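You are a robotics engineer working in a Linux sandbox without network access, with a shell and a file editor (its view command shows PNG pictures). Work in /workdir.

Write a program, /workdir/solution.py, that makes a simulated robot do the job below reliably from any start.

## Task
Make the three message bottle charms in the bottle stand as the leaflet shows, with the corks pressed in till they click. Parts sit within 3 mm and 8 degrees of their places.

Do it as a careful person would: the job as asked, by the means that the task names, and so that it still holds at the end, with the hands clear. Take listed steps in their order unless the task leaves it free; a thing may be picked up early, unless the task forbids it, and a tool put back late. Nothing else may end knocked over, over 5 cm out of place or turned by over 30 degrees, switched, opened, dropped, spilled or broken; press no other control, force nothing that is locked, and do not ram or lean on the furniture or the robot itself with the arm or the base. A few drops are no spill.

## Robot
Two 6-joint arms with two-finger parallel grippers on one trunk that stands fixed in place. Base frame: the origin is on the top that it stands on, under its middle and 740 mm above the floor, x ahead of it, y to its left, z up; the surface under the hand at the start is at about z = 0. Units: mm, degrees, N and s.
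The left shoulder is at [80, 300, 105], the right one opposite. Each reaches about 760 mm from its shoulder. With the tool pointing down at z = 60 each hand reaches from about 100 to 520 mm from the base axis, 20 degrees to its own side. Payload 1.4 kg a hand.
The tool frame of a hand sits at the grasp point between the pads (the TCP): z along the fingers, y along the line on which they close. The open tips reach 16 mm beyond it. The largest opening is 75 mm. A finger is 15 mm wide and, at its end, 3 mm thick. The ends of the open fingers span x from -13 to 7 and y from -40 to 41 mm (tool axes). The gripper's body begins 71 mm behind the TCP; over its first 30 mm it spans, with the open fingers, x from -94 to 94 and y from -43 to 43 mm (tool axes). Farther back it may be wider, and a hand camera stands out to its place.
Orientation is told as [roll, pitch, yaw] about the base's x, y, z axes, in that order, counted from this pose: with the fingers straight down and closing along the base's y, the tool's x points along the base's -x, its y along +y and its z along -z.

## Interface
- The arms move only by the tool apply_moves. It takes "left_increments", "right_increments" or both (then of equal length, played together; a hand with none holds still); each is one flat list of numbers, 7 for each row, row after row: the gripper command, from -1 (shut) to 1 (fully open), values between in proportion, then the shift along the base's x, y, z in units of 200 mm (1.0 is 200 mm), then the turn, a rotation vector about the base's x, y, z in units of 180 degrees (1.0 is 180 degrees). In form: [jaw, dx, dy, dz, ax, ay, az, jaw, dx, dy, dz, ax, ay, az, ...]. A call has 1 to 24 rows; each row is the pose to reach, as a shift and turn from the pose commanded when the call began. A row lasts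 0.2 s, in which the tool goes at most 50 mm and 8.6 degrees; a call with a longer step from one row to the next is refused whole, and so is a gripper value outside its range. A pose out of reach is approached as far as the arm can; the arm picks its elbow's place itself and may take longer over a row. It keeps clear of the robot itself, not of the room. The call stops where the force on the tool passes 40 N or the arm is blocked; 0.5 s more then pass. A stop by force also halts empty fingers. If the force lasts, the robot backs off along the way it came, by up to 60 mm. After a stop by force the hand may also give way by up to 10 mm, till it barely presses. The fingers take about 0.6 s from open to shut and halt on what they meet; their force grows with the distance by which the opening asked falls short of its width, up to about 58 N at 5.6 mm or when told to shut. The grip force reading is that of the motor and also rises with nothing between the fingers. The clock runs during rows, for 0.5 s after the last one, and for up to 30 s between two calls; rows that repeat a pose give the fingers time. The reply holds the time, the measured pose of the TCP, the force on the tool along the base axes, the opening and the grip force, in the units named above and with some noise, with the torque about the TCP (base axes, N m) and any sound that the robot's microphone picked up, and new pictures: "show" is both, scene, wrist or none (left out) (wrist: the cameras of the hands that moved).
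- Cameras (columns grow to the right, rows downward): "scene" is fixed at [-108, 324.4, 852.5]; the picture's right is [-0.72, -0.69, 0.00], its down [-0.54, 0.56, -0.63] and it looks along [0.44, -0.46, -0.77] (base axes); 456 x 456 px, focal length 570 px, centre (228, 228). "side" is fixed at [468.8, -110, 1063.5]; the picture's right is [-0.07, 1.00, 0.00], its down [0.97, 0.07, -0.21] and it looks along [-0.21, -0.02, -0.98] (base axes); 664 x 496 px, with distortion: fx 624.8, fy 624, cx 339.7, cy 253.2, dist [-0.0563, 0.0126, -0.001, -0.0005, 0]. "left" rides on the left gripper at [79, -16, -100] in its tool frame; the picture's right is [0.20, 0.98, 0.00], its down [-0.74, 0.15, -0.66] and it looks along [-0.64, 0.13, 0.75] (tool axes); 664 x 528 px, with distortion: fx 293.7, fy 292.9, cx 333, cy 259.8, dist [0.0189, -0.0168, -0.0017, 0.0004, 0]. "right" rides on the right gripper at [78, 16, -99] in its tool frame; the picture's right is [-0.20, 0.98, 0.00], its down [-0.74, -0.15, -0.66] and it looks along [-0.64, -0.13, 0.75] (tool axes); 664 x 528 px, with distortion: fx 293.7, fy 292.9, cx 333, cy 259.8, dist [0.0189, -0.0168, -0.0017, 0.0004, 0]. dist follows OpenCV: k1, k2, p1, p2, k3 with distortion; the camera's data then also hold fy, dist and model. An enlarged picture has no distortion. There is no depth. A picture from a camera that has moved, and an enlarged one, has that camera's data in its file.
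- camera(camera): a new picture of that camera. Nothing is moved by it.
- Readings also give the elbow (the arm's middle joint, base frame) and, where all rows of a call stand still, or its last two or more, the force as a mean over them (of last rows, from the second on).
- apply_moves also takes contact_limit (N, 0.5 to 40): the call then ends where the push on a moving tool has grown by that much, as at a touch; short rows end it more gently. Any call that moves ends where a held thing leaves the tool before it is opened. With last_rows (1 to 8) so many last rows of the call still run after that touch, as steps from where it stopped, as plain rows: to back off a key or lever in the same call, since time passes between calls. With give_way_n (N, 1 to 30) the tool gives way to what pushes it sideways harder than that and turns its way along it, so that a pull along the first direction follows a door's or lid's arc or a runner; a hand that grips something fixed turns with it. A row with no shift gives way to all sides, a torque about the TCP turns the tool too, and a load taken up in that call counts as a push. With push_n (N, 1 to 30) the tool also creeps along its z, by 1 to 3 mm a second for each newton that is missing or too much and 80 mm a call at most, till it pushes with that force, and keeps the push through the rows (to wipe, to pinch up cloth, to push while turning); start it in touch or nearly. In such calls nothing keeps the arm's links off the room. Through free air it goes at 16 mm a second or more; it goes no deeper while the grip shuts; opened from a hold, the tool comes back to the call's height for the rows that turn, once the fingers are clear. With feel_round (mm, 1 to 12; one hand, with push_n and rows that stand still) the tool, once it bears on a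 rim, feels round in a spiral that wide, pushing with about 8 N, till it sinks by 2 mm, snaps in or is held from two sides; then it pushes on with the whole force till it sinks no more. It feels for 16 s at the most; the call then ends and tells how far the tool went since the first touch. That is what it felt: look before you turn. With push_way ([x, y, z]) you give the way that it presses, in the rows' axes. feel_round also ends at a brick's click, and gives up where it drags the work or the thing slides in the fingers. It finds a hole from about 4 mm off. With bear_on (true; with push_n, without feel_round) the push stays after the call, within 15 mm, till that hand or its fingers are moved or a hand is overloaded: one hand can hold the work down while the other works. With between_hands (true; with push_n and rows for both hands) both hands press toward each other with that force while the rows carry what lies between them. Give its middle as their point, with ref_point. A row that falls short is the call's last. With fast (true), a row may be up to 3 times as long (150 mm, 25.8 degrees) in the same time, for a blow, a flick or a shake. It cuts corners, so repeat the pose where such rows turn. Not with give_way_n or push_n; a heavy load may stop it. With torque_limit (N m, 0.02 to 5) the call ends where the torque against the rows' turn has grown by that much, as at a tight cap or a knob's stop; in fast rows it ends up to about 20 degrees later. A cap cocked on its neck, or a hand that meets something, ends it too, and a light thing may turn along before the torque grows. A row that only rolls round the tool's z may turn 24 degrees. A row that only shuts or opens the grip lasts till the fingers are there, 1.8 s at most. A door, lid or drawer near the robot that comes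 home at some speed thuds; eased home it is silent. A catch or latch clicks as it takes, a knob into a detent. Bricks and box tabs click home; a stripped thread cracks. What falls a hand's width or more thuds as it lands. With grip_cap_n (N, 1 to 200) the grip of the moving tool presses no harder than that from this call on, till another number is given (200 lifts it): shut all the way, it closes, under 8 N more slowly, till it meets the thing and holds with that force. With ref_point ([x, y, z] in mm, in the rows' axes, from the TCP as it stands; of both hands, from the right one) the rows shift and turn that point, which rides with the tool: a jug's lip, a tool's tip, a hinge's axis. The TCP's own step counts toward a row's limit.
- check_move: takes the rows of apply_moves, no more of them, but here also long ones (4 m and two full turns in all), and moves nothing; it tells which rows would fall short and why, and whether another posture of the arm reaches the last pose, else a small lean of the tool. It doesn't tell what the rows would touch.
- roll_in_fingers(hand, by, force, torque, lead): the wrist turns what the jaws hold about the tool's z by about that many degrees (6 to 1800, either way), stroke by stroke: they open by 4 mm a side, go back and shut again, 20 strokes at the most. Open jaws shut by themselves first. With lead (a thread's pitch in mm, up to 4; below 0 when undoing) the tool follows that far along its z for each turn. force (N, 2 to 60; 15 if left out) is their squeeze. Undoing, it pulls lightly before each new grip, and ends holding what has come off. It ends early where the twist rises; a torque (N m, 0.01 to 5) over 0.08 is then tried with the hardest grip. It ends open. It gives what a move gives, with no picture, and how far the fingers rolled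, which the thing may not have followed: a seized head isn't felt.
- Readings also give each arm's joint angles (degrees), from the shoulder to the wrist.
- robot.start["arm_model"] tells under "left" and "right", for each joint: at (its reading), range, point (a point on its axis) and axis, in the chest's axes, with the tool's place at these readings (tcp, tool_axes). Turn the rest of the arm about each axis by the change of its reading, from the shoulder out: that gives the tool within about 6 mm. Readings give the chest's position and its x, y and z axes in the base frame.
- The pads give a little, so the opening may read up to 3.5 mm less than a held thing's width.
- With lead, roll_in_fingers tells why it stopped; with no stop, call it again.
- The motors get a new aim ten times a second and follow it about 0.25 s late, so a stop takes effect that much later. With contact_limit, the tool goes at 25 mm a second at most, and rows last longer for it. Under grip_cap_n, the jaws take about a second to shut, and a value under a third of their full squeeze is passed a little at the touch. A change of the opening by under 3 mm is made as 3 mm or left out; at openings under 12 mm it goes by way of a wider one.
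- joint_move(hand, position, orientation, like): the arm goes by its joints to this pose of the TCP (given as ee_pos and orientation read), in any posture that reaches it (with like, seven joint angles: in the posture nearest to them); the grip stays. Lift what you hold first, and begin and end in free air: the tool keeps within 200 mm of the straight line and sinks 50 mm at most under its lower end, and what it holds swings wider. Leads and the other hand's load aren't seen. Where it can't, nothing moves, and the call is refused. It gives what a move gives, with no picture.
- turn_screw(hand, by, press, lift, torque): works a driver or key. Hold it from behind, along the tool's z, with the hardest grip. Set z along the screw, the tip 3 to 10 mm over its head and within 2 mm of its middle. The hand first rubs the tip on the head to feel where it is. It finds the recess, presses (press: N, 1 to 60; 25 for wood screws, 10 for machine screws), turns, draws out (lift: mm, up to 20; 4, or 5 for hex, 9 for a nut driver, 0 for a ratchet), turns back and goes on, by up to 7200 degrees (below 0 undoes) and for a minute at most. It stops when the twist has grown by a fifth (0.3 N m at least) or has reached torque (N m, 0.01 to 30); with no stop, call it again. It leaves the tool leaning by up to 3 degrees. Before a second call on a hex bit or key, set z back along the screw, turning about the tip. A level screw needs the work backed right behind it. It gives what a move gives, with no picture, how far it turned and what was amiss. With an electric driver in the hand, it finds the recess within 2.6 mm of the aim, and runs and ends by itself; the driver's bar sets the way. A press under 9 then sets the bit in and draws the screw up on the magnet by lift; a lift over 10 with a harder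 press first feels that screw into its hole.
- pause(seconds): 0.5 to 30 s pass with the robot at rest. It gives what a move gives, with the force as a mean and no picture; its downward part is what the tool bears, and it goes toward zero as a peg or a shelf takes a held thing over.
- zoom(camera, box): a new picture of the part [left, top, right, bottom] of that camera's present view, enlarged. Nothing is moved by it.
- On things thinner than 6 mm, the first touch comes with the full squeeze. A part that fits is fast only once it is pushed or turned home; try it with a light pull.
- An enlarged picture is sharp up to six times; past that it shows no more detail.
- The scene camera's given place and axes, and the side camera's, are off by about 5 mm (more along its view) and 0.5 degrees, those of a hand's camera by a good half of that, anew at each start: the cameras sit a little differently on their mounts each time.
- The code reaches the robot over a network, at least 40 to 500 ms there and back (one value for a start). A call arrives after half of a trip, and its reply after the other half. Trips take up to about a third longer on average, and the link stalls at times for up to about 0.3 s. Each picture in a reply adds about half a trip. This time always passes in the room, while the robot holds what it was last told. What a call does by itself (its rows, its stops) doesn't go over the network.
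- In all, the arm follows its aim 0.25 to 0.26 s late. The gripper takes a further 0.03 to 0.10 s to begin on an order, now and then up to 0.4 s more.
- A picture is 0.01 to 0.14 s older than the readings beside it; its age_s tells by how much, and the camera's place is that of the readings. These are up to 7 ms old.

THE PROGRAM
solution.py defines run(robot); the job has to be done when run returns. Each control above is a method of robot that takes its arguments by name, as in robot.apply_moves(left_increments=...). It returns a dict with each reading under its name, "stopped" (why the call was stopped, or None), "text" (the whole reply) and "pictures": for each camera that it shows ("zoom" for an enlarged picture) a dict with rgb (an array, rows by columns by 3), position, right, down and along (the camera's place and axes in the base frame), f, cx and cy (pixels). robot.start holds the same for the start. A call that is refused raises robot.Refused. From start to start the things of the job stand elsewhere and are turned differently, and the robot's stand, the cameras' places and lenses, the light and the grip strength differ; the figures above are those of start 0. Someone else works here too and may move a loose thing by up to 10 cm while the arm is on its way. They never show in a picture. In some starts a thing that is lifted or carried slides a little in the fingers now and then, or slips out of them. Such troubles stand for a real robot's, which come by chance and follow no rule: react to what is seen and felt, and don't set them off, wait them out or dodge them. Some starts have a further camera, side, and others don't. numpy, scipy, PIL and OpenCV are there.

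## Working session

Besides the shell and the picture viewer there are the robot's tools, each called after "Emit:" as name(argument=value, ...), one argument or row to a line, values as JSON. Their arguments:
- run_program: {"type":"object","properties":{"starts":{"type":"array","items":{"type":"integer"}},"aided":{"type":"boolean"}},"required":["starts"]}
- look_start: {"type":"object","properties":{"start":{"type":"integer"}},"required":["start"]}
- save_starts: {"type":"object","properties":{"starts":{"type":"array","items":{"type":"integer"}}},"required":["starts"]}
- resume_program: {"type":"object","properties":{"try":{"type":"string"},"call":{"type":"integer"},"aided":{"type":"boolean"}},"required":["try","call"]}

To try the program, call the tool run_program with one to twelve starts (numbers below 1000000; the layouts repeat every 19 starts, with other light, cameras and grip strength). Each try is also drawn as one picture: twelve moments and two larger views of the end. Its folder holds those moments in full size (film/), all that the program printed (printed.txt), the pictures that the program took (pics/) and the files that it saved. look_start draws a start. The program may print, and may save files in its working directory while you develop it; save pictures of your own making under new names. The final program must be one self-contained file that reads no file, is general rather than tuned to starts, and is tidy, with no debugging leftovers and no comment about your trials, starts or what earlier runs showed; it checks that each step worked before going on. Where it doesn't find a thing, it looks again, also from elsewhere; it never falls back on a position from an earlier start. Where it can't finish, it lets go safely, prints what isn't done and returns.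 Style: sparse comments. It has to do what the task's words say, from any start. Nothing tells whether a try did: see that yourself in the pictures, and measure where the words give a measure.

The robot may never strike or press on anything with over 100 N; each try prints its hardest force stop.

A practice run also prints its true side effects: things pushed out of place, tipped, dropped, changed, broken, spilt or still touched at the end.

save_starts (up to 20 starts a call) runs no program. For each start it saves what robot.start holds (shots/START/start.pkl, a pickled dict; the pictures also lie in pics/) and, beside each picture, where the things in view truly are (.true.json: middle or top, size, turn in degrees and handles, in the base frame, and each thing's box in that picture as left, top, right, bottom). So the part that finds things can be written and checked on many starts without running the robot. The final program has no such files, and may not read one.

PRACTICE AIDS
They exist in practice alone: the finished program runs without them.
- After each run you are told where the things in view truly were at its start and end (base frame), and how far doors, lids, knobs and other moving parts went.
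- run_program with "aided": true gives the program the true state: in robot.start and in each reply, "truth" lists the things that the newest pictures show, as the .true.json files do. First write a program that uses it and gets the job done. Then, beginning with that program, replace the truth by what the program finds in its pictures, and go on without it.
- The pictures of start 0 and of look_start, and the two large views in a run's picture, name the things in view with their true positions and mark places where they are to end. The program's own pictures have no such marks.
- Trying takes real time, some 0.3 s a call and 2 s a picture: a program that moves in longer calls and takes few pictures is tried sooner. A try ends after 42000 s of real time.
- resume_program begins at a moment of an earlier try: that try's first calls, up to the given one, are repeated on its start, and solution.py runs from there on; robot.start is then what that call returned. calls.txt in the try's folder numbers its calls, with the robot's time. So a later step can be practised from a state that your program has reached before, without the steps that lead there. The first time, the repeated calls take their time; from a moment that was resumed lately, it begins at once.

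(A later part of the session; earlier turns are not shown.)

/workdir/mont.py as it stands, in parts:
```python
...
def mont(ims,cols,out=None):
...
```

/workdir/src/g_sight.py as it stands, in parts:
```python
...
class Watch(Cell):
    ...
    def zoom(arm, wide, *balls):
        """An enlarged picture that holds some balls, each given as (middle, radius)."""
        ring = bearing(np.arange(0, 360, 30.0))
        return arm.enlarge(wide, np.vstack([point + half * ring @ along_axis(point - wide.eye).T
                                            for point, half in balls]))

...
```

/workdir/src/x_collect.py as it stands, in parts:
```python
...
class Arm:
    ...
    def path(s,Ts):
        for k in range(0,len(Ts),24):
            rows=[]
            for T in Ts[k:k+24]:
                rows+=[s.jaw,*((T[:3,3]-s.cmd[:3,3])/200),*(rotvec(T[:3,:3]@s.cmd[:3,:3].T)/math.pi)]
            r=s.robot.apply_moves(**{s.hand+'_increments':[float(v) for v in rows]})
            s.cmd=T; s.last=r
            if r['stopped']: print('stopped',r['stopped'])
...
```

Emit:
run_program(
  starts=[100,101,102,103,104,105,106,107,108,109,110,111],
)

```text
start 100: the program ran to its end; ended at 949 s after 589 calls; force stops 0; side effects: none; picture: runs/033_start100/film.png
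truly, at the start (base frame, mm): charm bottle middle [240.0, -113.0, 37.0], turned 86.0 degrees; pink glass pearl middle [395.0, -498.0, 15.0], turned 166.0 degrees; blue paper scroll middle [377.0, -558.0, 23.0], turned -45.0 degrees; charm bottle middle [396.0, 0.0, 10.0], turned 86.0 degrees; yellow glass pearl middle [325.0, -677.0, 15.0], turned 142.0 degrees; green paper scroll middle [247.0, -417.0, 15.0], turned 69.0 degrees; charm bottle middle [349.0, -51.0, 37.0], turned 87.0 degrees; teal glass pearl middle [390.0, -663.0, 15.0], turned 27.0 degrees; red paper scroll middle [393.0, -615.0, 23.0], turned 12.0 degrees; cork stopper middle [239.0, 119.0, 10.0], turned -96.0 degrees; cork stopper middle [268.0, -153.0, 18.0], turned 166.0 degrees; cork stopper middle [335.0, 2.0, 18.0], turned -62.0 degrees; black glass pearl middle [222.0, -535.0, 18.0], turned -90.0 degrees; scroll board middle [272.0, -560.0, 9.0], turned -90.0 degrees; floral fabric middle [287.0, 230.0, 24.0], its own corners [[220.0, 320.0, 5.0], [161.0, 224.0, 0.0], [300.0, 141.0, 26.0], [410.0, 143.0, 1.0]], 23% lying open; purple paper scroll middle [332.0, -584.0, 23.0], turned -90.0 degrees
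truly, at the end (base frame, mm): charm bottle middle [218.0, -241.0, 41.0], turned 56.0 degrees; pink glass pearl middle [219.0, -241.0, 22.0], turned -138.0 degrees; blue paper scroll middle [217.0, -241.0, 43.0], turned 19.0 degrees; charm bottle middle [217.0, -353.0, 41.0], turned 73.0 degrees; green paper scroll middle [218.0, -298.0, 43.0], turned 92.0 degrees; charm bottle middle [217.0, -297.0, 41.0], turned 14.0 degrees; teal glass pearl middle [216.0, -354.0, 22.0], turned 153.0 degrees; red paper scroll middle [217.0, -352.0, 43.0], turned 26.0 degrees; cork stopper middle [217.0, -353.0, 76.0], turned -87.0 degrees; cork stopper middle [218.0, -241.0, 76.0], turned 90.0 degrees; cork stopper middle [217.0, -297.0, 76.0], turned -89.0 degrees; floral fabric middle [287.0, 230.0, 24.0], its own corners [[220.0, 320.0, 5.0], [161.0, 224.0, 0.0], [300.0, 141.0, 26.0], [410.0, 143.0, 1.0]], 23% lying open; bottle stand middle [217.0, -297.0, 11.0], turned -90.0 degrees; bottle charm leaflet middle [522.0, -180.0, 133.0], turned -91.0 degrees

start 101: the program ran to its end; ended at 931 s after 612 calls; force stops 0; side effects: none; picture: runs/033_start101/film.png
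truly, at the start (base frame, mm): charm bottle middle [387.0, 68.0, 37.0], turned 126.0 degrees; pink glass pearl middle [372.0, -318.0, 7.0], turned 53.0 degrees; blue paper scroll middle [264.0, -578.0, 23.0], turned -159.0 degrees; charm bottle middle [231.0, -76.0, 37.0], turned 50.0 degrees; yellow glass pearl middle [363.0, -383.0, 15.0], turned -80.0 degrees; green paper scroll middle [346.0, -479.0, 23.0], turned -160.0 degrees; charm bottle middle [265.0, -27.0, 37.0], turned -180.0 degrees; teal glass pearl middle [224.0, -361.0, 15.0], turned -153.0 degrees; red paper scroll middle [242.0, -501.0, 23.0], turned -178.0 degrees; cork stopper middle [302.0, 146.0, 18.0], turned -93.0 degrees; cork stopper middle [350.0, 202.0, 10.0], turned 87.0 degrees; cork stopper middle [257.0, 140.0, 18.0], turned -161.0 degrees; bottle charm leaflet middle [528.0, -257.0, 133.0], turned -91.0 degrees; floral fabric middle [287.0, 330.0, 24.0], its own corners [[220.0, 420.0, 5.0], [161.0, 324.0, 0.0], [300.0, 241.0, 26.0], [410.0, 243.0, 1.0]], 23% lying open; purple paper scroll middle [317.0, -492.0, 23.0], turned -91.0 degrees; bottle stand middle [217.0, -197.0, 11.0], turned -90.0 degrees
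truly, at the end (base frame, mm): charm bottle middle [217.0, -253.0, 41.0], turned 59.0 degrees; pink glass pearl middle [217.0, -140.0, 22.0], turned 158.0 degrees; blue paper scroll middle [217.0, -140.0, 43.0], turned -59.0 degrees; charm bottle middle [217.0, -141.0, 41.0], turned 44.0 degrees; yellow glass pearl middle [218.0, -197.0, 21.0], turned -28.0 degrees; green paper scroll middle [216.0, -197.0, 43.0], turned -96.0 degrees; charm bottle middle [217.0, -197.0, 41.0], turned 136.0 degrees; teal glass pearl middle [217.0, -252.0, 22.0], turned -152.0 degrees; red paper scroll middle [217.0, -254.0, 43.0], turned -130.0 degrees; cork stopper middle [217.0, -197.0, 76.0], turned -91.0 degrees; cork stopper middle [217.0, -253.0, 76.0], turned -89.0 degrees; cork stopper middle [217.0, -141.0, 76.0], turned -90.0 degrees; floral fabric middle [287.0, 330.0, 23.0], its own corners [[220.0, 420.0, 5.0], [161.0, 324.0, 0.0], [299.0, 241.0, 26.0], [413.0, 248.0, 2.0]], 23% lying open; bottle stand middle [217.0, -197.0, 11.0], turned -90.0 degrees; bottle charm leaflet middle [528.0, -257.0, 133.0], turned -91.0 degrees; black glass pearl middle [208.0, -439.0, 18.0], turned -91.0 degrees
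Mishap: no room to take the cork.

start 102: the program ran to its end; ended at 815 s after 591 calls; force stops 0; side effects: none; picture: runs/033_start102/film.png
truly, at the start (base frame, mm): charm bottle middle [382.0, 68.0, 37.0], turned 52.0 degrees; pink glass pearl middle [448.0, -476.0, 15.0], turned 162.0 degrees; blue paper scroll middle [447.0, -569.0, 23.0], turned 73.0 degrees; charm bottle middle [348.0, 167.0, 37.0], turned 72.0 degrees; yellow glass pearl middle [355.0, -550.0, 15.0], turned -16.0 degrees; green paper scroll middle [351.0, -379.0, 23.0], turned 158.0 degrees; charm bottle middle [405.0, 175.0, 37.0], turned 161.0 degrees; teal glass pearl middle [450.0, -422.0, 15.0], turned 24.0 degrees; red paper scroll middle [302.0, -540.0, 23.0], turned 156.0 degrees; cork stopper middle [472.0, -11.0, 18.0], turned -131.0 degrees; cork stopper middle [468.0, 203.0, 14.0], turned 66.0 degrees; cork stopper middle [482.0, 84.0, 18.0], turned -129.0 degrees; floral fabric middle [387.0, 330.0, 24.0], its own corners [[320.0, 420.0, 5.0], [261.0, 324.0, 0.0], [400.0, 241.0, 26.0], [510.0, 243.0, 1.0]], 23% lying open; black glass pearl middle [313.0, -425.0, 18.0], turned -93.0 degrees; scroll board middle [361.0, -453.0, 9.0], turned -93.0 degrees; purple paper scroll middle [419.0, -481.0, 23.0], turned -93.0 degrees
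truly, at the end (base frame, mm): charm bottle middle [317.0, -141.0, 41.0], turned 40.0 degrees; pink glass pearl middle [318.0, -141.0, 22.0], turned -154.0 degrees; blue paper scroll middle [317.0, -142.0, 43.0], turned 141.0 degrees; charm bottle middle [317.0, -197.0, 41.0], turned 34.0 degrees; yellow glass pearl middle [318.0, -197.0, 22.0], turned 44.0 degrees; green paper scroll middle [317.0, -198.0, 43.0], turned -166.0 degrees; charm bottle middle [317.0, -254.0, 41.0], turned 114.0 degrees; teal glass pearl middle [318.0, -254.0, 21.0], turned 41.0 degrees; red paper scroll middle [317.0, -253.0, 43.0], turned -108.0 degrees; cork stopper middle [317.0, -197.0, 76.0], turned -91.0 degrees; cork stopper middle [317.0, -141.0, 76.0], turned 93.0 degrees; cork stopper middle [317.0, -254.0, 76.0], turned -93.0 degrees; bottle stand middle [317.0, -197.0, 11.0], turned -90.0 degrees; floral fabric middle [387.0, 330.0, 24.0], its own corners [[320.0, 420.0, 5.0], [261.0, 324.0, 0.0], [400.0, 241.0, 26.0], [510.0, 243.0, 1.0]], 23% lying open

start 103: the program ran to its end; ended at 921 s after 570 calls; force stops 0; side effects: none; picture: runs/033_start103/film.png
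truly, at the start (base frame, mm): charm bottle middle [368.0, 173.0, 37.0], turned 60.0 degrees; pink glass pearl middle [464.0, -457.0, 15.0], turned -78.0 degrees; blue paper scroll middle [450.0, -416.0, 23.0], turned -54.0 degrees; charm bottle middle [532.0, 105.0, 10.0], turned 84.0 degrees; yellow glass pearl middle [442.0, -319.0, 7.0], turned -149.0 degrees; green paper scroll middle [499.0, -581.0, 15.0], turned -15.0 degrees; charm bottle middle [353.0, 33.0, 37.0], turned 103.0 degrees; teal glass pearl middle [486.0, -370.0, 15.0], turned -55.0 degrees; red paper scroll middle [446.0, -362.0, 23.0], turned 32.0 degrees; cork stopper middle [370.0, -37.0, 18.0], turned 35.0 degrees; cork stopper middle [478.0, 21.0, 18.0], turned 164.0 degrees; cork stopper middle [316.0, -43.0, 18.0], turned -93.0 degrees; floral fabric middle [387.0, 330.0, 24.0], its own corners [[320.0, 420.0, 5.0], [261.0, 324.0, 0.0], [400.0, 241.0, 26.0], [510.0, 243.0, 1.0]], 23% lying open; bottle stand middle [317.0, -197.0, 11.0], turned -90.0 degrees; black glass pearl middle [307.0, -427.0, 18.0], turned -90.0 degrees; scroll board middle [357.0, -452.0, 9.0], turned -90.0 degrees
truly, at the end (base frame, mm): charm bottle middle [317.0, -197.0, 41.0], turned 24.0 degrees; pink glass pearl middle [316.0, -140.0, 22.0], turned 131.0 degrees; blue paper scroll middle [317.0, -142.0, 43.0], turned -8.0 degrees; charm bottle middle [317.0, -253.0, 41.0], turned -148.0 degrees; yellow glass pearl middle [317.0, -196.0, 22.0], turned 157.0 degrees; green paper scroll middle [318.0, -197.0, 43.0], turned 69.0 degrees; charm bottle middle [317.0, -141.0, 41.0], turned 88.0 degrees; teal glass pearl middle [318.0, -252.0, 22.0], turned 68.0 degrees; red paper scroll middle [316.0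, -254.0, 43.0], turned 59.0 degrees; cork stopper middle [317.0, -197.0, 76.0], turned 92.0 degrees; cork stopper middle [317.0, -253.0, 76.0], turned 91.0 degrees; cork stopper middle [317.0, -141.0, 76.0], turned -92.0 degrees; floral fabric middle [387.0, 330.0, 24.0], its own corners [[320.0, 420.0, 5.0], [261.0, 324.0, 0.0], [400.0, 241.0, 26.0], [510.0, 243.0, 1.0]], 23% lying open; bottle stand middle [317.0, -197.0, 11.0], turned -90.0 degrees

start 104: the program ran to its end; ended at 1017 s after 584 calls; force stops 0; side effects: none; picture: runs/033_start104/film.png
truly, at the start (base frame, mm): charm bottle middle [317.0, -175.0, 29.0], turned -131.0 degrees; pink glass pearl middle [376.0, -594.0, 15.0], turned 17.0 degrees; blue paper scroll middle [388.0, -671.0, 23.0], turned 153.0 degrees; charm bottle middle [375.0, -175.0, 29.0], turned 145.0 degrees; yellow glass pearl middle [312.0, -672.0, 15.0], turned 18.0 degrees; green paper scroll middle [271.0, -663.0, 23.0], turned 152.0 degrees; charm bottle middle [246.0, 91.0, 37.0], turned 58.0 degrees; teal glass pearl middle [297.0, -615.0, 15.0], turned -122.0 degrees; red paper scroll middle [295.0, -461.0, 23.0], turned 12.0 degrees; cork stopper middle [345.0, 12.0, 18.0], turned -64.0 degrees; cork stopper middle [341.0, -59.0, 18.0], turned 138.0 degrees; cork stopper middle [238.0, 37.0, 18.0], turned 96.0 degrees; bottle charm leaflet middle [527.0, -297.0, 133.0], turned -90.0 degrees; floral fabric middle [287.0, 230.0, 24.0], its own corners [[220.0, 320.0, 5.0], [161.0, 224.0, 0.0], [300.0, 141.0, 26.0], [410.0, 143.0, 1.0]], 23% lying open; bottle stand middle [217.0, -297.0, 11.0], turned -90.0 degrees; scroll board middle [274.0, -557.0, 9.0], turned -90.0 degrees
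truly, at the end (base frame, mm): charm bottle middle [217.0, -241.0, 41.0], turned -138.0 degrees; pink glass pearl middle [218.0, -241.0, 22.0], turned -6.0 degrees; blue paper scroll middle [217.0, -240.0, 43.0], turned -168.0 degrees; charm bottle middle [217.0, -297.0, 41.0], turned 117.0 degrees; yellow glass pearl middle [216.0, -297.0, 22.0], turned -37.0 degrees; green paper scroll middle [218.0, -298.0, 43.0], turned -167.0 degrees; charm bottle middle [217.0, -353.0, 41.0], turned -55.0 degrees; teal glass pearl middle [217.0, -352.0, 22.0], turned 165.0 degrees; red paper scroll middle [217.0, -354.0, 43.0], turned 8.0 degrees; cork stopper middle [217.0, -297.0, 76.0], turned -94.0 degrees; cork stopper middle [217.0, -241.0, 76.0], turned -93.0 degrees; cork stopper middle [217.0, -353.0, 76.0], turned -91.0 degrees; bottle stand middle [217.0, -297.0, 11.0], turned -90.0 degrees; floral fabric middle [287.0, 230.0, 24.0], its own corners [[220.0, 320.0, 5.0], [161.0, 224.0, 0.0], [300.0, 141.0, 26.0], [410.0, 143.0, 1.0]], 23% lying open; bottle charm leaflet middle [527.0, -297.0, 133.0], turned -90.0 degrees

start 105: the program ran to its end; ended at 1119 s after 640 calls; force stops 0; side effects: none; picture: runs/033_start105/film.png
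truly, at the start (base frame, mm): charm bottle middle [454.0, -75.0, 22.0], turned 78.0 degrees; pink glass pearl middle [399.0, -593.0, 15.0], turned 53.0 degrees; blue paper scroll middle [316.0, -445.0, 23.0], turned -24.0 degrees; charm bottle middle [471.0, -46.0, 10.0], turned 79.0 degrees; yellow glass pearl middle [316.0, -485.0, 15.0], turned 151.0 degrees; green paper scroll middle [447.0, -674.0, 15.0], turned 30.0 degrees; charm bottle middle [321.0, 33.0, 37.0], turned 167.0 degrees; teal glass pearl middle [268.0, -447.0, 15.0], turned -84.0 degrees; red paper scroll middle [309.0, -569.0, 23.0], turned 143.0 degrees; cork stopper middle [465.0, -197.0, 10.0], turned 137.0 degrees; cork stopper middle [419.0, -13.0, 18.0], turned -53.0 degrees; cork stopper middle [263.0, -139.0, 18.0], turned 26.0 degrees; black glass pearl middle [257.0, -527.0, 18.0], turned -90.0 degrees; floral fabric middle [337.0, 230.0, 24.0], its own corners [[270.0, 320.0, 5.0], [211.0, 224.0, 0.0], [350.0, 141.0, 26.0], [460.0, 143.0, 1.0]], 23% lying open; scroll board middle [307.0, -552.0, 9.0], turned -90.0 degrees; purple paper scroll middle [367.0, -577.0, 23.0], turned -90.0 degrees
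truly, at the end (base frame, mm): charm bottle middle [267.0, -298.0, 41.0], turned 143.0 degrees; pink glass pearl middle [267.0, -240.0, 22.0], turned 69.0 degrees; blue paper scroll middle [268.0, -241.0, 43.0], turned 21.0 degrees; charm bottle middle [267.0, -353.0, 41.0], turned 97.0 degrees; yellow glass pearl middle [268.0, -298.0, 22.0], turned 141.0 degrees; green paper scroll middle [267.0, -297.0, 43.0], turned 62.0 degrees; charm bottle middle [267.0, -241.0, 41.0], turned 129.0 degrees; teal glass pearl middle [268.0, -352.0, 22.0], turned -113.0 degrees; red paper scroll middle [267.0, -354.0, 43.0], turned 177.0 degrees; cork stopper middle [267.0, -298.0, 76.0], turned -93.0 degrees; cork stopper middle [267.0, -353.0, 76.0], turned -89.0 degrees; cork stopper middle [267.0, -241.0, 76.0], turned -93.0 degrees; bottle stand middle [267.0, -297.0, 11.0], turned -90.0 degrees; floral fabric middle [337.0, 230.0, 24.0], its own corners [[270.0, 320.0, 5.0], [211.0, 224.0, 0.0], [350.0, 141.0, 26.0], [460.0, 143.0, 1.0]], 23% lying open; bottle charm leaflet middle [577.0, -283.0, 133.0], turned -89.0 degrees
Mishap: the bottle does not show where it was.

start 106: the program ran to its end; ended at 780 s after 549 calls; force stops 0; side effects: none; picture: runs/033_start106/film.png
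truly, at the start (base frame, mm): charm bottle middle [296.0, -5.0, 37.0], turned 36.0 degrees; pink glass pearl middle [444.0, -646.0, 7.0], turned 110.0 degrees; blue paper scroll middle [410.0, -665.0, 23.0], turned -50.0 degrees; charm bottle middle [306.0, 77.0, 37.0], turned 47.0 degrees; yellow glass pearl middle [305.0, -559.0, 15.0], turned 144.0 degrees; green paper scroll middle [450.0, -518.0, 15.0], turned 24.0 degrees; charm bottle middle [383.0, 91.0, 29.0], turned 73.0 degrees; teal glass pearl middle [338.0, -583.0, 15.0], turned -23.0 degrees; red paper scroll middle [383.0, -434.0, 23.0], turned -78.0 degrees; cork stopper middle [368.0, -151.0, 18.0], turned -15.0 degrees; cork stopper middle [458.0, -146.0, 11.0], turned -27.0 degrees; cork stopper middle [255.0, -143.0, 18.0], turned 89.0 degrees; floral fabric middle [337.0, 230.0, 24.0], its own corners [[270.0, 320.0, 5.0], [211.0, 224.0, 0.0], [350.0, 141.0, 26.0], [460.0, 143.0, 1.0]], 23% lying open; black glass pearl middle [257.0, -527.0, 18.0], turned -90.0 degrees; scroll board middle [307.0, -552.0, 9.0], turned -90.0 degrees; purple paper scroll middle [367.0, -577.0, 23.0], turned -90.0 degrees
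truly, at the end (base frame, mm): charm bottle middle [267.0, -240.0, 41.0], turned -3.0 degrees; pink glass pearl middle [268.0, -241.0, 22.0], turned 122.0 degrees; blue paper scroll middle [267.0, -240.0, 43.0], turned 6.0 degrees; charm bottle middle [267.0, -297.0, 41.0], turned -17.0 degrees; yellow glass pearl middle [266.0, -297.0, 22.0], turned -163.0 degrees; green paper scroll middle [267.0, -296.0, 43.0], turned 67.0 degrees; charm bottle middle [267.0, -353.0, 41.0], turned 39.0 degrees; teal glass pearl middle [268.0, -353.0, 22.0], turned 128.0 degrees; red paper scroll middle [267.0, -352.0, 43.0], turned -65.0 degrees; cork stopper middle [267.0, -297.0, 76.0], turned 91.0 degrees; cork stopper middle [267.0, -353.0, 76.0], turned -92.0 degrees; cork stopper middle [267.0, -240.0, 76.0], turned 90.0 degrees; bottle stand middle [267.0, -297.0, 11.0], turned -90.0 degrees; floral fabric middle [337.0, 230.0, 24.0], its own corners [[270.0, 320.0, 5.0], [211.0, 224.0, 0.0], [350.0, 141.0, 26.0], [460.0, 143.0, 1.0]], 23% lying open; stamp leaflet middle [539.0, 639.0, 403.0], turned -90.0 degrees

start 107: the program ran to its end; ended at 932 s after 585 calls; force stops 0; side effects: none; picture: runs/033_start107/film.png
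truly, at the start (base frame, mm): charm bottle middle [522.0, 102.0, 10.0], turned 86.0 degrees; pink glass pearl middle [352.0, -471.0, 15.0], turned -132.0 degrees; blue paper scroll middle [331.0, -385.0, 23.0], turned 23.0 degrees; charm bottle middle [433.0, -44.0, 37.0], turned -27.0 degrees; yellow glass pearl middle [493.0, -501.0, 7.0], turned -91.0 degrees; green paper scroll middle [337.0, -347.0, 23.0], turned -164.0 degrees; charm bottle middle [325.0, -50.0, 37.0], turned -59.0 degrees; teal glass pearl middle [418.0, -553.0, 15.0], turned 109.0 degrees; red paper scroll middle [435.0, -473.0, 23.0], turned -140.0 degrees; cork stopper middle [418.0, 179.0, 18.0], turned -114.0 degrees; cork stopper middle [355.0, 144.0, 18.0], turned -53.0 degrees; cork stopper middle [462.0, 77.0, 18.0], turned -99.0 degrees; floral fabric middle [387.0, 330.0, 24.0], its own corners [[320.0, 420.0, 5.0], [261.0, 324.0, 0.0], [400.0, 241.0, 26.0], [510.0, 243.0, 1.0]], 23% lying open; black glass pearl middle [299.0, -419.0, 18.0], turned -91.0 degrees; scroll board middle [348.0, -444.0, 9.0], turned -91.0 degrees; purple paper scroll middle [408.0, -470.0, 23.0], turned -91.0 degrees
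truly, at the end (base frame, mm): charm bottle middle [317.0, -253.0, 41.0], turned 36.0 degrees; pink glass pearl middle [318.0, -141.0, 22.0], turned -50.0 degrees; blue paper scroll middle [317.0, -141.0, 43.0], turned 72.0 degrees; charm bottle middle [317.0, -197.0, 41.0], turned -43.0 degrees; yellow glass pearl middle [317.0, -198.0, 22.0], turned -54.0 degrees; green paper scroll middle [317.0, -196.0, 43.0], turned -134.0 degrees; charm bottle middle [318.0, -141.0, 41.0], turned -156.0 degrees; teal glass pearl middle [317.0, -253.0, 22.0], turned -153.0 degrees; red paper scroll middle [317.0, -252.0, 43.0], turned -99.0 degrees; cork stopper middle [317.0, -253.0, 76.0], turned 92.0 degrees; cork stopper middle [317.0, -197.0, 76.0], turned 90.0 degrees; cork stopper middle [318.0, -141.0, 76.0], turned 89.0 degrees; bottle stand middle [317.0, -197.0, 11.0], turned -90.0 degrees; floral fabric middle [387.0, 330.0, 24.0], its own corners [[320.0, 420.0, 5.0], [261.0, 324.0, 0.0], [400.0, 241.0, 26.0], [510.0, 243.0, 1.0]], 23% lying open; scroll board middle [348.0, -444.0, 9.0], turned -91.0 degrees

start 108: the program ran to its end; ended at 1005 s after 725 calls; force stops 0; side effects: none; picture: runs/033_start108/film.png
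truly, at the start (base frame, mm): charm bottle middle [420.0, -13.0, 10.0], turned 89.0 degrees; pink glass pearl middle [223.0, -369.0, 7.0], turned -2.0 degrees; blue paper scroll middle [271.0, -566.0, 23.0], turned 58.0 degrees; charm bottle middle [382.0, 181.0, 10.0], turned 179.0 degrees; yellow glass pearl middle [288.0, -461.0, 15.0], turned 153.0 degrees; green paper scroll middle [225.0, -415.0, 23.0], turned 165.0 degrees; charm bottle middle [262.0, 120.0, 37.0], turned -113.0 degrees; teal glass pearl middle [240.0, -571.0, 15.0], turned -61.0 degrees; red paper scroll middle [237.0, -494.0, 23.0], turned -18.0 degrees; cork stopper middle [402.0, 86.0, 10.0], turned -101.0 degrees; cork stopper middle [466.0, -57.0, 10.0], turned 8.0 degrees; cork stopper middle [209.0, 125.0, 18.0], turned 39.0 degrees; bottle charm leaflet middle [521.0, -321.0, 133.0], turned -91.0 degrees; floral fabric middle [288.0, 280.0, 22.0], its own corners [[220.0, 370.0, 5.0], [161.0, 274.0, 0.0], [300.0, 191.0, 24.0], [410.0, 196.0, 1.0]], 23% lying open; bottle stand middle [217.0, -247.0, 11.0], turned -90.0 degrees; purple paper scroll middle [317.0, -527.0, 23.0], turned -90.0 degrees
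truly, at the end (base frame, mm): charm bottle middle [217.0, -247.0, 41.0], turned 175.0 degrees; pink glass pearl middle [219.0, -191.0, 22.0], turned 128.0 degrees; blue paper scroll middle [217.0, -192.0, 43.0], turned 147.0 degrees; charm bottle middle [217.0, -303.0, 41.0], turned 146.0 degrees; yellow glass pearl middle [216.0, -247.0, 22.0], turned -87.0 degrees; green paper scroll middle [218.0, -247.0, 43.0], turned 174.0 degrees; charm bottle middle [218.0, -191.0, 41.0], turned -168.0 degrees; teal glass pearl middle [217.0, -302.0, 22.0], turned -109.0 degrees; red paper scroll middle [218.0, -304.0, 43.0], turned 6.0 degrees; cork stopper middle [217.0, -247.0, 76.0], turned -89.0 degrees; cork stopper middle [218.0, -191.0, 76.0], turned -86.0 degrees; cork stopper middle [217.0, -303.0, 76.0], turned 89.0 degrees; floral fabric middle [306.0, 266.0, 21.0], its own corners [[222.0, 372.0, 3.0], [153.0, 277.0, 0.0], [355.0, 143.0, 26.0], [451.0, 191.0, 1.0]], 27% lying open; bottle stand middle [217.0, -247.0, 11.0], turned -90.0 degrees; bottle charm leaflet middle [521.0, -321.0, 133.0], turned -91.0 degrees; black glass pearl middle [207.0, -477.0, 18.0], turned -90.0 degrees
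Mishap: no way to take the bottle.
Mishap: the bottle does not show where it was.

start 109: the program ran to its end; ended at 1321 s after 763 calls; force stops 0; side effects: none; picture: runs/033_start109/film.png
truly, at the start (base frame, mm): charm bottle middle [417.0, -26.0, 10.0], turned -88.0 degrees; pink glass pearl middle [192.0, -452.0, 15.0], turned 63.0 degrees; blue paper scroll middle [289.0, -589.0, 23.0], turned -18.0 degrees; charm bottle middle [374.0, -101.0, 37.0], turned 17.0 degrees; yellow glass pearl middle [347.0, -644.0, 15.0], turned -59.0 degrees; green paper scroll middle [351.0, -513.0, 23.0], turned 6.0 degrees; charm bottle middle [349.0, 136.0, 10.0], turned 169.0 degrees; teal glass pearl middle [257.0, -485.0, 15.0], turned 93.0 degrees; red paper scroll middle [379.0, -535.0, 23.0], turned -84.0 degrees; cork stopper middle [340.0, -233.0, 10.0], turned -78.0 degrees; cork stopper middle [459.0, 58.0, 10.0], turned 10.0 degrees; cork stopper middle [238.0, -203.0, 10.0], turned -91.0 degrees; black glass pearl middle [207.0, -527.0, 18.0], turned -90.0 degrees; scroll board middle [257.0, -552.0, 9.0], turned -90.0 degrees; floral fabric middle [287.0, 230.0, 23.0], its own corners [[220.0, 320.0, 5.0], [161.0, 224.0, 0.0], [297.0, 142.0, 24.0], [409.0, 142.0, 2.0]], 22% lying open; purple paper scroll middle [317.0, -577.0, 23.0], turned -90.0 degrees
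truly, at the end (base frame, mm): charm bottle middle [218.0, -297.0, 41.0], turned 17.0 degrees; pink glass pearl middle [217.0, -240.0, 22.0], turned 137.0 degrees; blue paper scroll middle [217.0, -241.0, 43.0], turned 41.0 degrees; charm bottle middle [217.0, -241.0, 41.0], turned -19.0 degrees; yellow glass pearl middle [217.0, -298.0, 22.0], turned -47.0 degrees; green paper scroll middle [218.0, -296.0, 43.0], turned 27.0 degrees; charm bottle middle [218.0, -353.0, 41.0], turned -20.0 degrees; teal glass pearl middle [218.0, -354.0, 22.0], turned 123.0 degrees; red paper scroll middle [217.0, -353.0, 43.0], turned -78.0 degrees; cork stopper middle [218.0, -297.0, 76.0], turned -92.0 degrees; cork stopper middle [218.0, -353.0, 76.0], turned 89.0 degrees; cork stopper middle [217.0, -241.0, 76.0], turned -87.0 degrees; floral fabric middle [286.0, 230.0, 23.0], its own corners [[220.0, 320.0, 5.0], [161.0, 224.0, 0.0], [294.0, 144.0, 24.0], [410.0, 142.0, 2.0]], 23% lying open; bottle stand middle [217.0, -297.0, 11.0], turned -90.0 degrees; bottle charm leaflet middle [526.0, -302.0, 133.0], turned -91.0 degrees

start 110: the program ran to its end; ended at 1031 s after 638 calls; force stops 0; side effects: none; picture: runs/033_start110/film.png
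truly, at the start (base frame, mm): charm bottle middle [329.0, 154.0, 37.0], turned 102.0 degrees; pink glass pearl middle [398.0, -587.0, 7.0], turned 11.0 degrees; blue paper scroll middle [394.0, -313.0, 6.0], turned 0.0 degrees; charm bottle middle [339.0, 20.0, 37.0], turned 148.0 degrees; yellow glass pearl middle [372.0, -505.0, 15.0], turned 161.0 degrees; green paper scroll middle [370.0, -379.0, 23.0], turned 45.0 degrees; charm bottle middle [518.0, 112.0, 10.0], turned 90.0 degrees; teal glass pearl middle [454.0, -404.0, 15.0], turned -55.0 degrees; red paper scroll middle [329.0, -344.0, 23.0], turned -27.0 degrees; cork stopper middle [483.0, 138.0, 10.0], turned 112.0 degrees; cork stopper middle [496.0, 45.0, 10.0], turned 26.0 degrees; cork stopper middle [345.0, 85.0, 18.0], turned -120.0 degrees; floral fabric middle [387.0, 330.0, 24.0], its own corners [[320.0, 420.0, 5.0], [261.0, 324.0, 0.0], [400.0, 241.0, 26.0], [510.0, 243.0, 1.0]], 23% lying open; bottle stand middle [317.0, -197.0, 11.0], turned -90.0 degrees; black glass pearl middle [307.0, -427.0, 18.0], turned -90.0 degrees; scroll board middle [357.0, -452.0, 9.0], turned -90.0 degrees
truly, at the end (base frame, mm): charm bottle middle [316.0, -197.0, 41.0], turned 63.0 degrees; pink glass pearl middle [317.0, -141.0, 22.0], turned 151.0 degrees; blue paper scroll middle [317.0, -142.0, 43.0], turned 27.0 degrees; charm bottle middle [317.0, -141.0, 41.0], turned 140.0 degrees; yellow glass pearl middle [317.0, -197.0, 22.0], turned -146.0 degrees; green paper scroll middle [315.0, -197.0, 43.0], turned 70.0 degrees; charm bottle middle [316.0, -253.0, 41.0], turned 28.0 degrees; teal glass pearl middle [317.0, -253.0, 22.0], turned -27.0 degrees; red paper scroll middle [315.0,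 -253.0, 43.0], turned 1.0 degrees; cork stopper middle [316.0, -253.0, 76.0], turned 90.0 degrees; cork stopper middle [316.0, -197.0, 76.0], turned -90.0 degrees; cork stopper middle [317.0, -141.0, 76.0], turned 90.0 degrees; floral fabric middle [387.0, 330.0, 24.0], its own corners [[320.0, 420.0, 5.0], [261.0, 324.0, 0.0], [400.0, 241.0, 26.0], [510.0, 243.0, 1.0]], 23% lying open; black glass pearl middle [307.0, -427.0, 18.0], turned -90.0 degrees; bottle stand middle [316.0, -197.0, 11.0], turned -90.0 degrees

start 111: the program ran to its end; ended at 872 s after 634 calls; force stops 0; side effects: none; picture: runs/033_start111/film.png
truly, at the start (base frame, mm): charm bottle middle [539.0, 150.0, 10.0], turned -89.0 degrees; pink glass pearl middle [354.0, -515.0, 15.0], turned 86.0 degrees; blue paper scroll middle [324.0, -487.0, 23.0], turned -176.0 degrees; charm bottle middle [328.0, -59.0, 37.0], turned 165.0 degrees; yellow glass pearl middle [454.0, -583.0, 7.0], turned -40.0 degrees; green paper scroll middle [346.0, -390.0, 23.0], turned -26.0 degrees; charm bottle middle [320.0, 192.0, 29.0], turned -21.0 degrees; teal glass pearl middle [433.0, -525.0, 15.0], turned -134.0 degrees; red paper scroll middle [467.0, -339.0, 23.0], turned 36.0 degrees; cork stopper middle [472.0, 77.0, 18.0], turned -1.0 degrees; cork stopper middle [539.0, 78.0, 10.0], turned -136.0 degrees; cork stopper middle [382.0, -10.0, 18.0], turned 129.0 degrees; floral fabric middle [387.0, 330.0, 24.0], its own corners [[320.0, 420.0, 5.0], [261.0, 324.0, 0.0], [400.0, 241.0, 26.0], [510.0, 243.0, 1.0]], 23% lying open; black glass pearl middle [293.0, -407.0, 18.0], turned -89.0 degrees; scroll board middle [343.0, -431.0, 9.0], turned -89.0 degrees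; purple paper scroll middle [404.0, -455.0, 23.0], turned -89.0 degrees
truly, at the end (base frame, mm): charm bottle middle [317.0, -253.0, 41.0], turned 169.0 degrees; pink glass pearl middle [315.0, -141.0, 22.0], turned 147.0 degrees; blue paper scroll middle [317.0, -140.0, 43.0], turned -106.0 degrees; charm bottle middle [317.0, -141.0, 41.0], turned 160.0 degrees; yellow glass pearl middle [316.0, -196.0, 22.0], turned 125.0 degrees; green paper scroll middle [318.0, -197.0, 43.0], turned 13.0 degrees; charm bottle middle [317.0, -197.0, 41.0], turned -57.0 degrees; teal glass pearl middle [316.0, -252.0, 22.0], turned -106.0 degrees; red paper scroll middle [319.0, -253.0, 43.0], turned 52.0 degrees; cork stopper middle [317.0, -197.0, 76.0], turned 92.0 degrees; cork stopper middle [317.0, -253.0, 76.0], turned 88.0 degrees; cork stopper middle [317.0, -141.0, 76.0], turned 88.0 degrees; black glass pearl middle [293.0, -406.0, 18.0], turned -89.0 degrees; bottle stand middle [317.0, -197.0, 11.0], turned -90.0 degrees; floral fabric middle [387.0, 330.0, 24.0], its own corners [[320.0, 420.0, 5.0], [261.0, 324.0, 0.0], [400.0, 241.0, 26.0], [510.0, 243.0, 1.0]], 23% lying open; scroll board middle [343.0, -430.0, 9.0], turned -89.0 degrees
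Mishap: the bottle does not show where it was.
```

```bash
cd /workdir; ls runs/033_start100 runs/033_start100/film; ls runs/033_start100/pics | grep png | wc -l; ls runs/033_start100/pics | grep png | tail -12; tail -5 runs/033_start100/calls.txt | cut -c1-200; cat mont.py
```

```text
runs/033_start100:
calls.txt
film
film.png
pics
printed.txt
solution.py

runs/033_start100/film:
00_0s.png
01_47s.png
02_75s.png
03_116s.png
04_168s.png
05_234s.png
06_292s.png
07_415s.png
08_576s.png
09_756s.png
10_843s.png
11_949s.png
210
614_right.png
615_zoom.png
618_right.png
619_zoom.png
630_right.png
631_zoom.png
634_right.png
635_zoom.png
637_right.png
638_zoom.png
640_right.png
641_zoom.png
585 941.8 s zoom
586 943.6 s apply_moves
587 943.9 s camera
588 944.4 s zoom
589 948.8 s apply_moves
import sys,cv2,numpy as np
def mont(ims,cols,out=None):
    h=max(i.shape[0] for i in ims); w=max(i.shape[1] for i in ims)
    rows=(len(ims)+cols-1)//cols
    M=np.zeros((rows*h,cols*w,3),np.uint8)
    for k,i in enumerate(ims):
        if i.ndim==2: i=cv2.cvtColor(i,cv2.COLOR_GRAY2BGR)
        M[k//cols*h:k//cols*h+i.shape[0],k%cols*w:k%cols*w+i.shape[1]]=i
    if out: cv2.imwrite(out,M)
    return M
if __name__=='__main__':
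    mont([cv2.imread(f) for f in sys.argv[3:]],int(sys.argv[2]),sys.argv[1])
```

View /workdir/runs/033_start100/film.png

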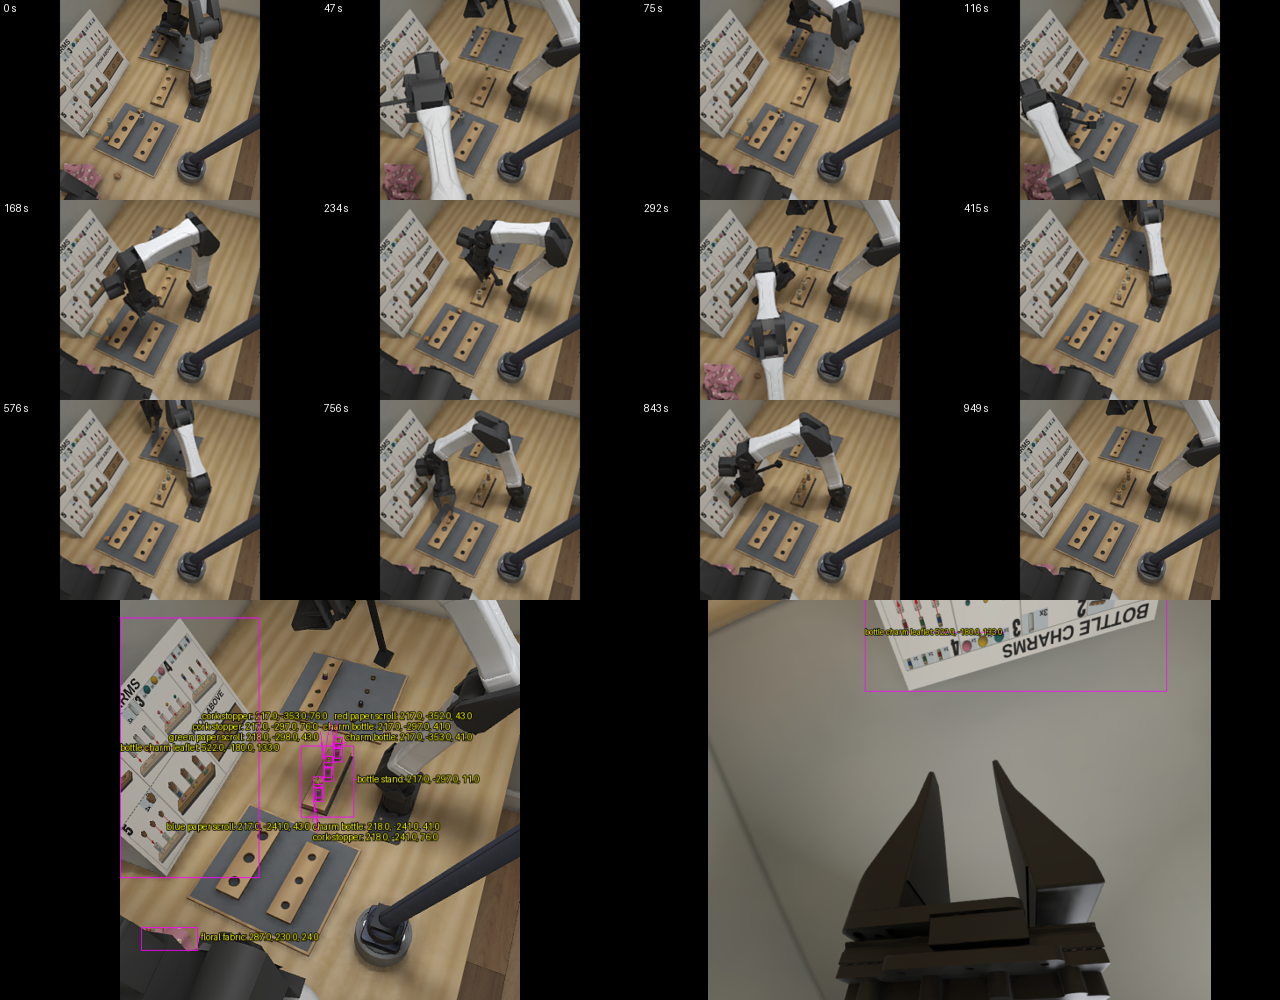

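```bash
cd /workdir; python3 - <<'E'
import glob,cv2,os
from mont import mont
fs=[f for f in sorted(glob.glob('runs/033_start100/pics/*zoom.png')) if 290<int(os.path.basename(f)[:3])<470]
ims=[]
for f in fs:
    im=cv2.resize(cv2.imread(f),(220,175),interpolation=cv2.INTER_AREA); cv2.putText(im,os.path.basename(f)[:3],(2,12),0,.45,(255,255,255),1); ims.append(im)
mont(ims,7,'v/a.png'); print(len(ims))
E
```

```text
28
```

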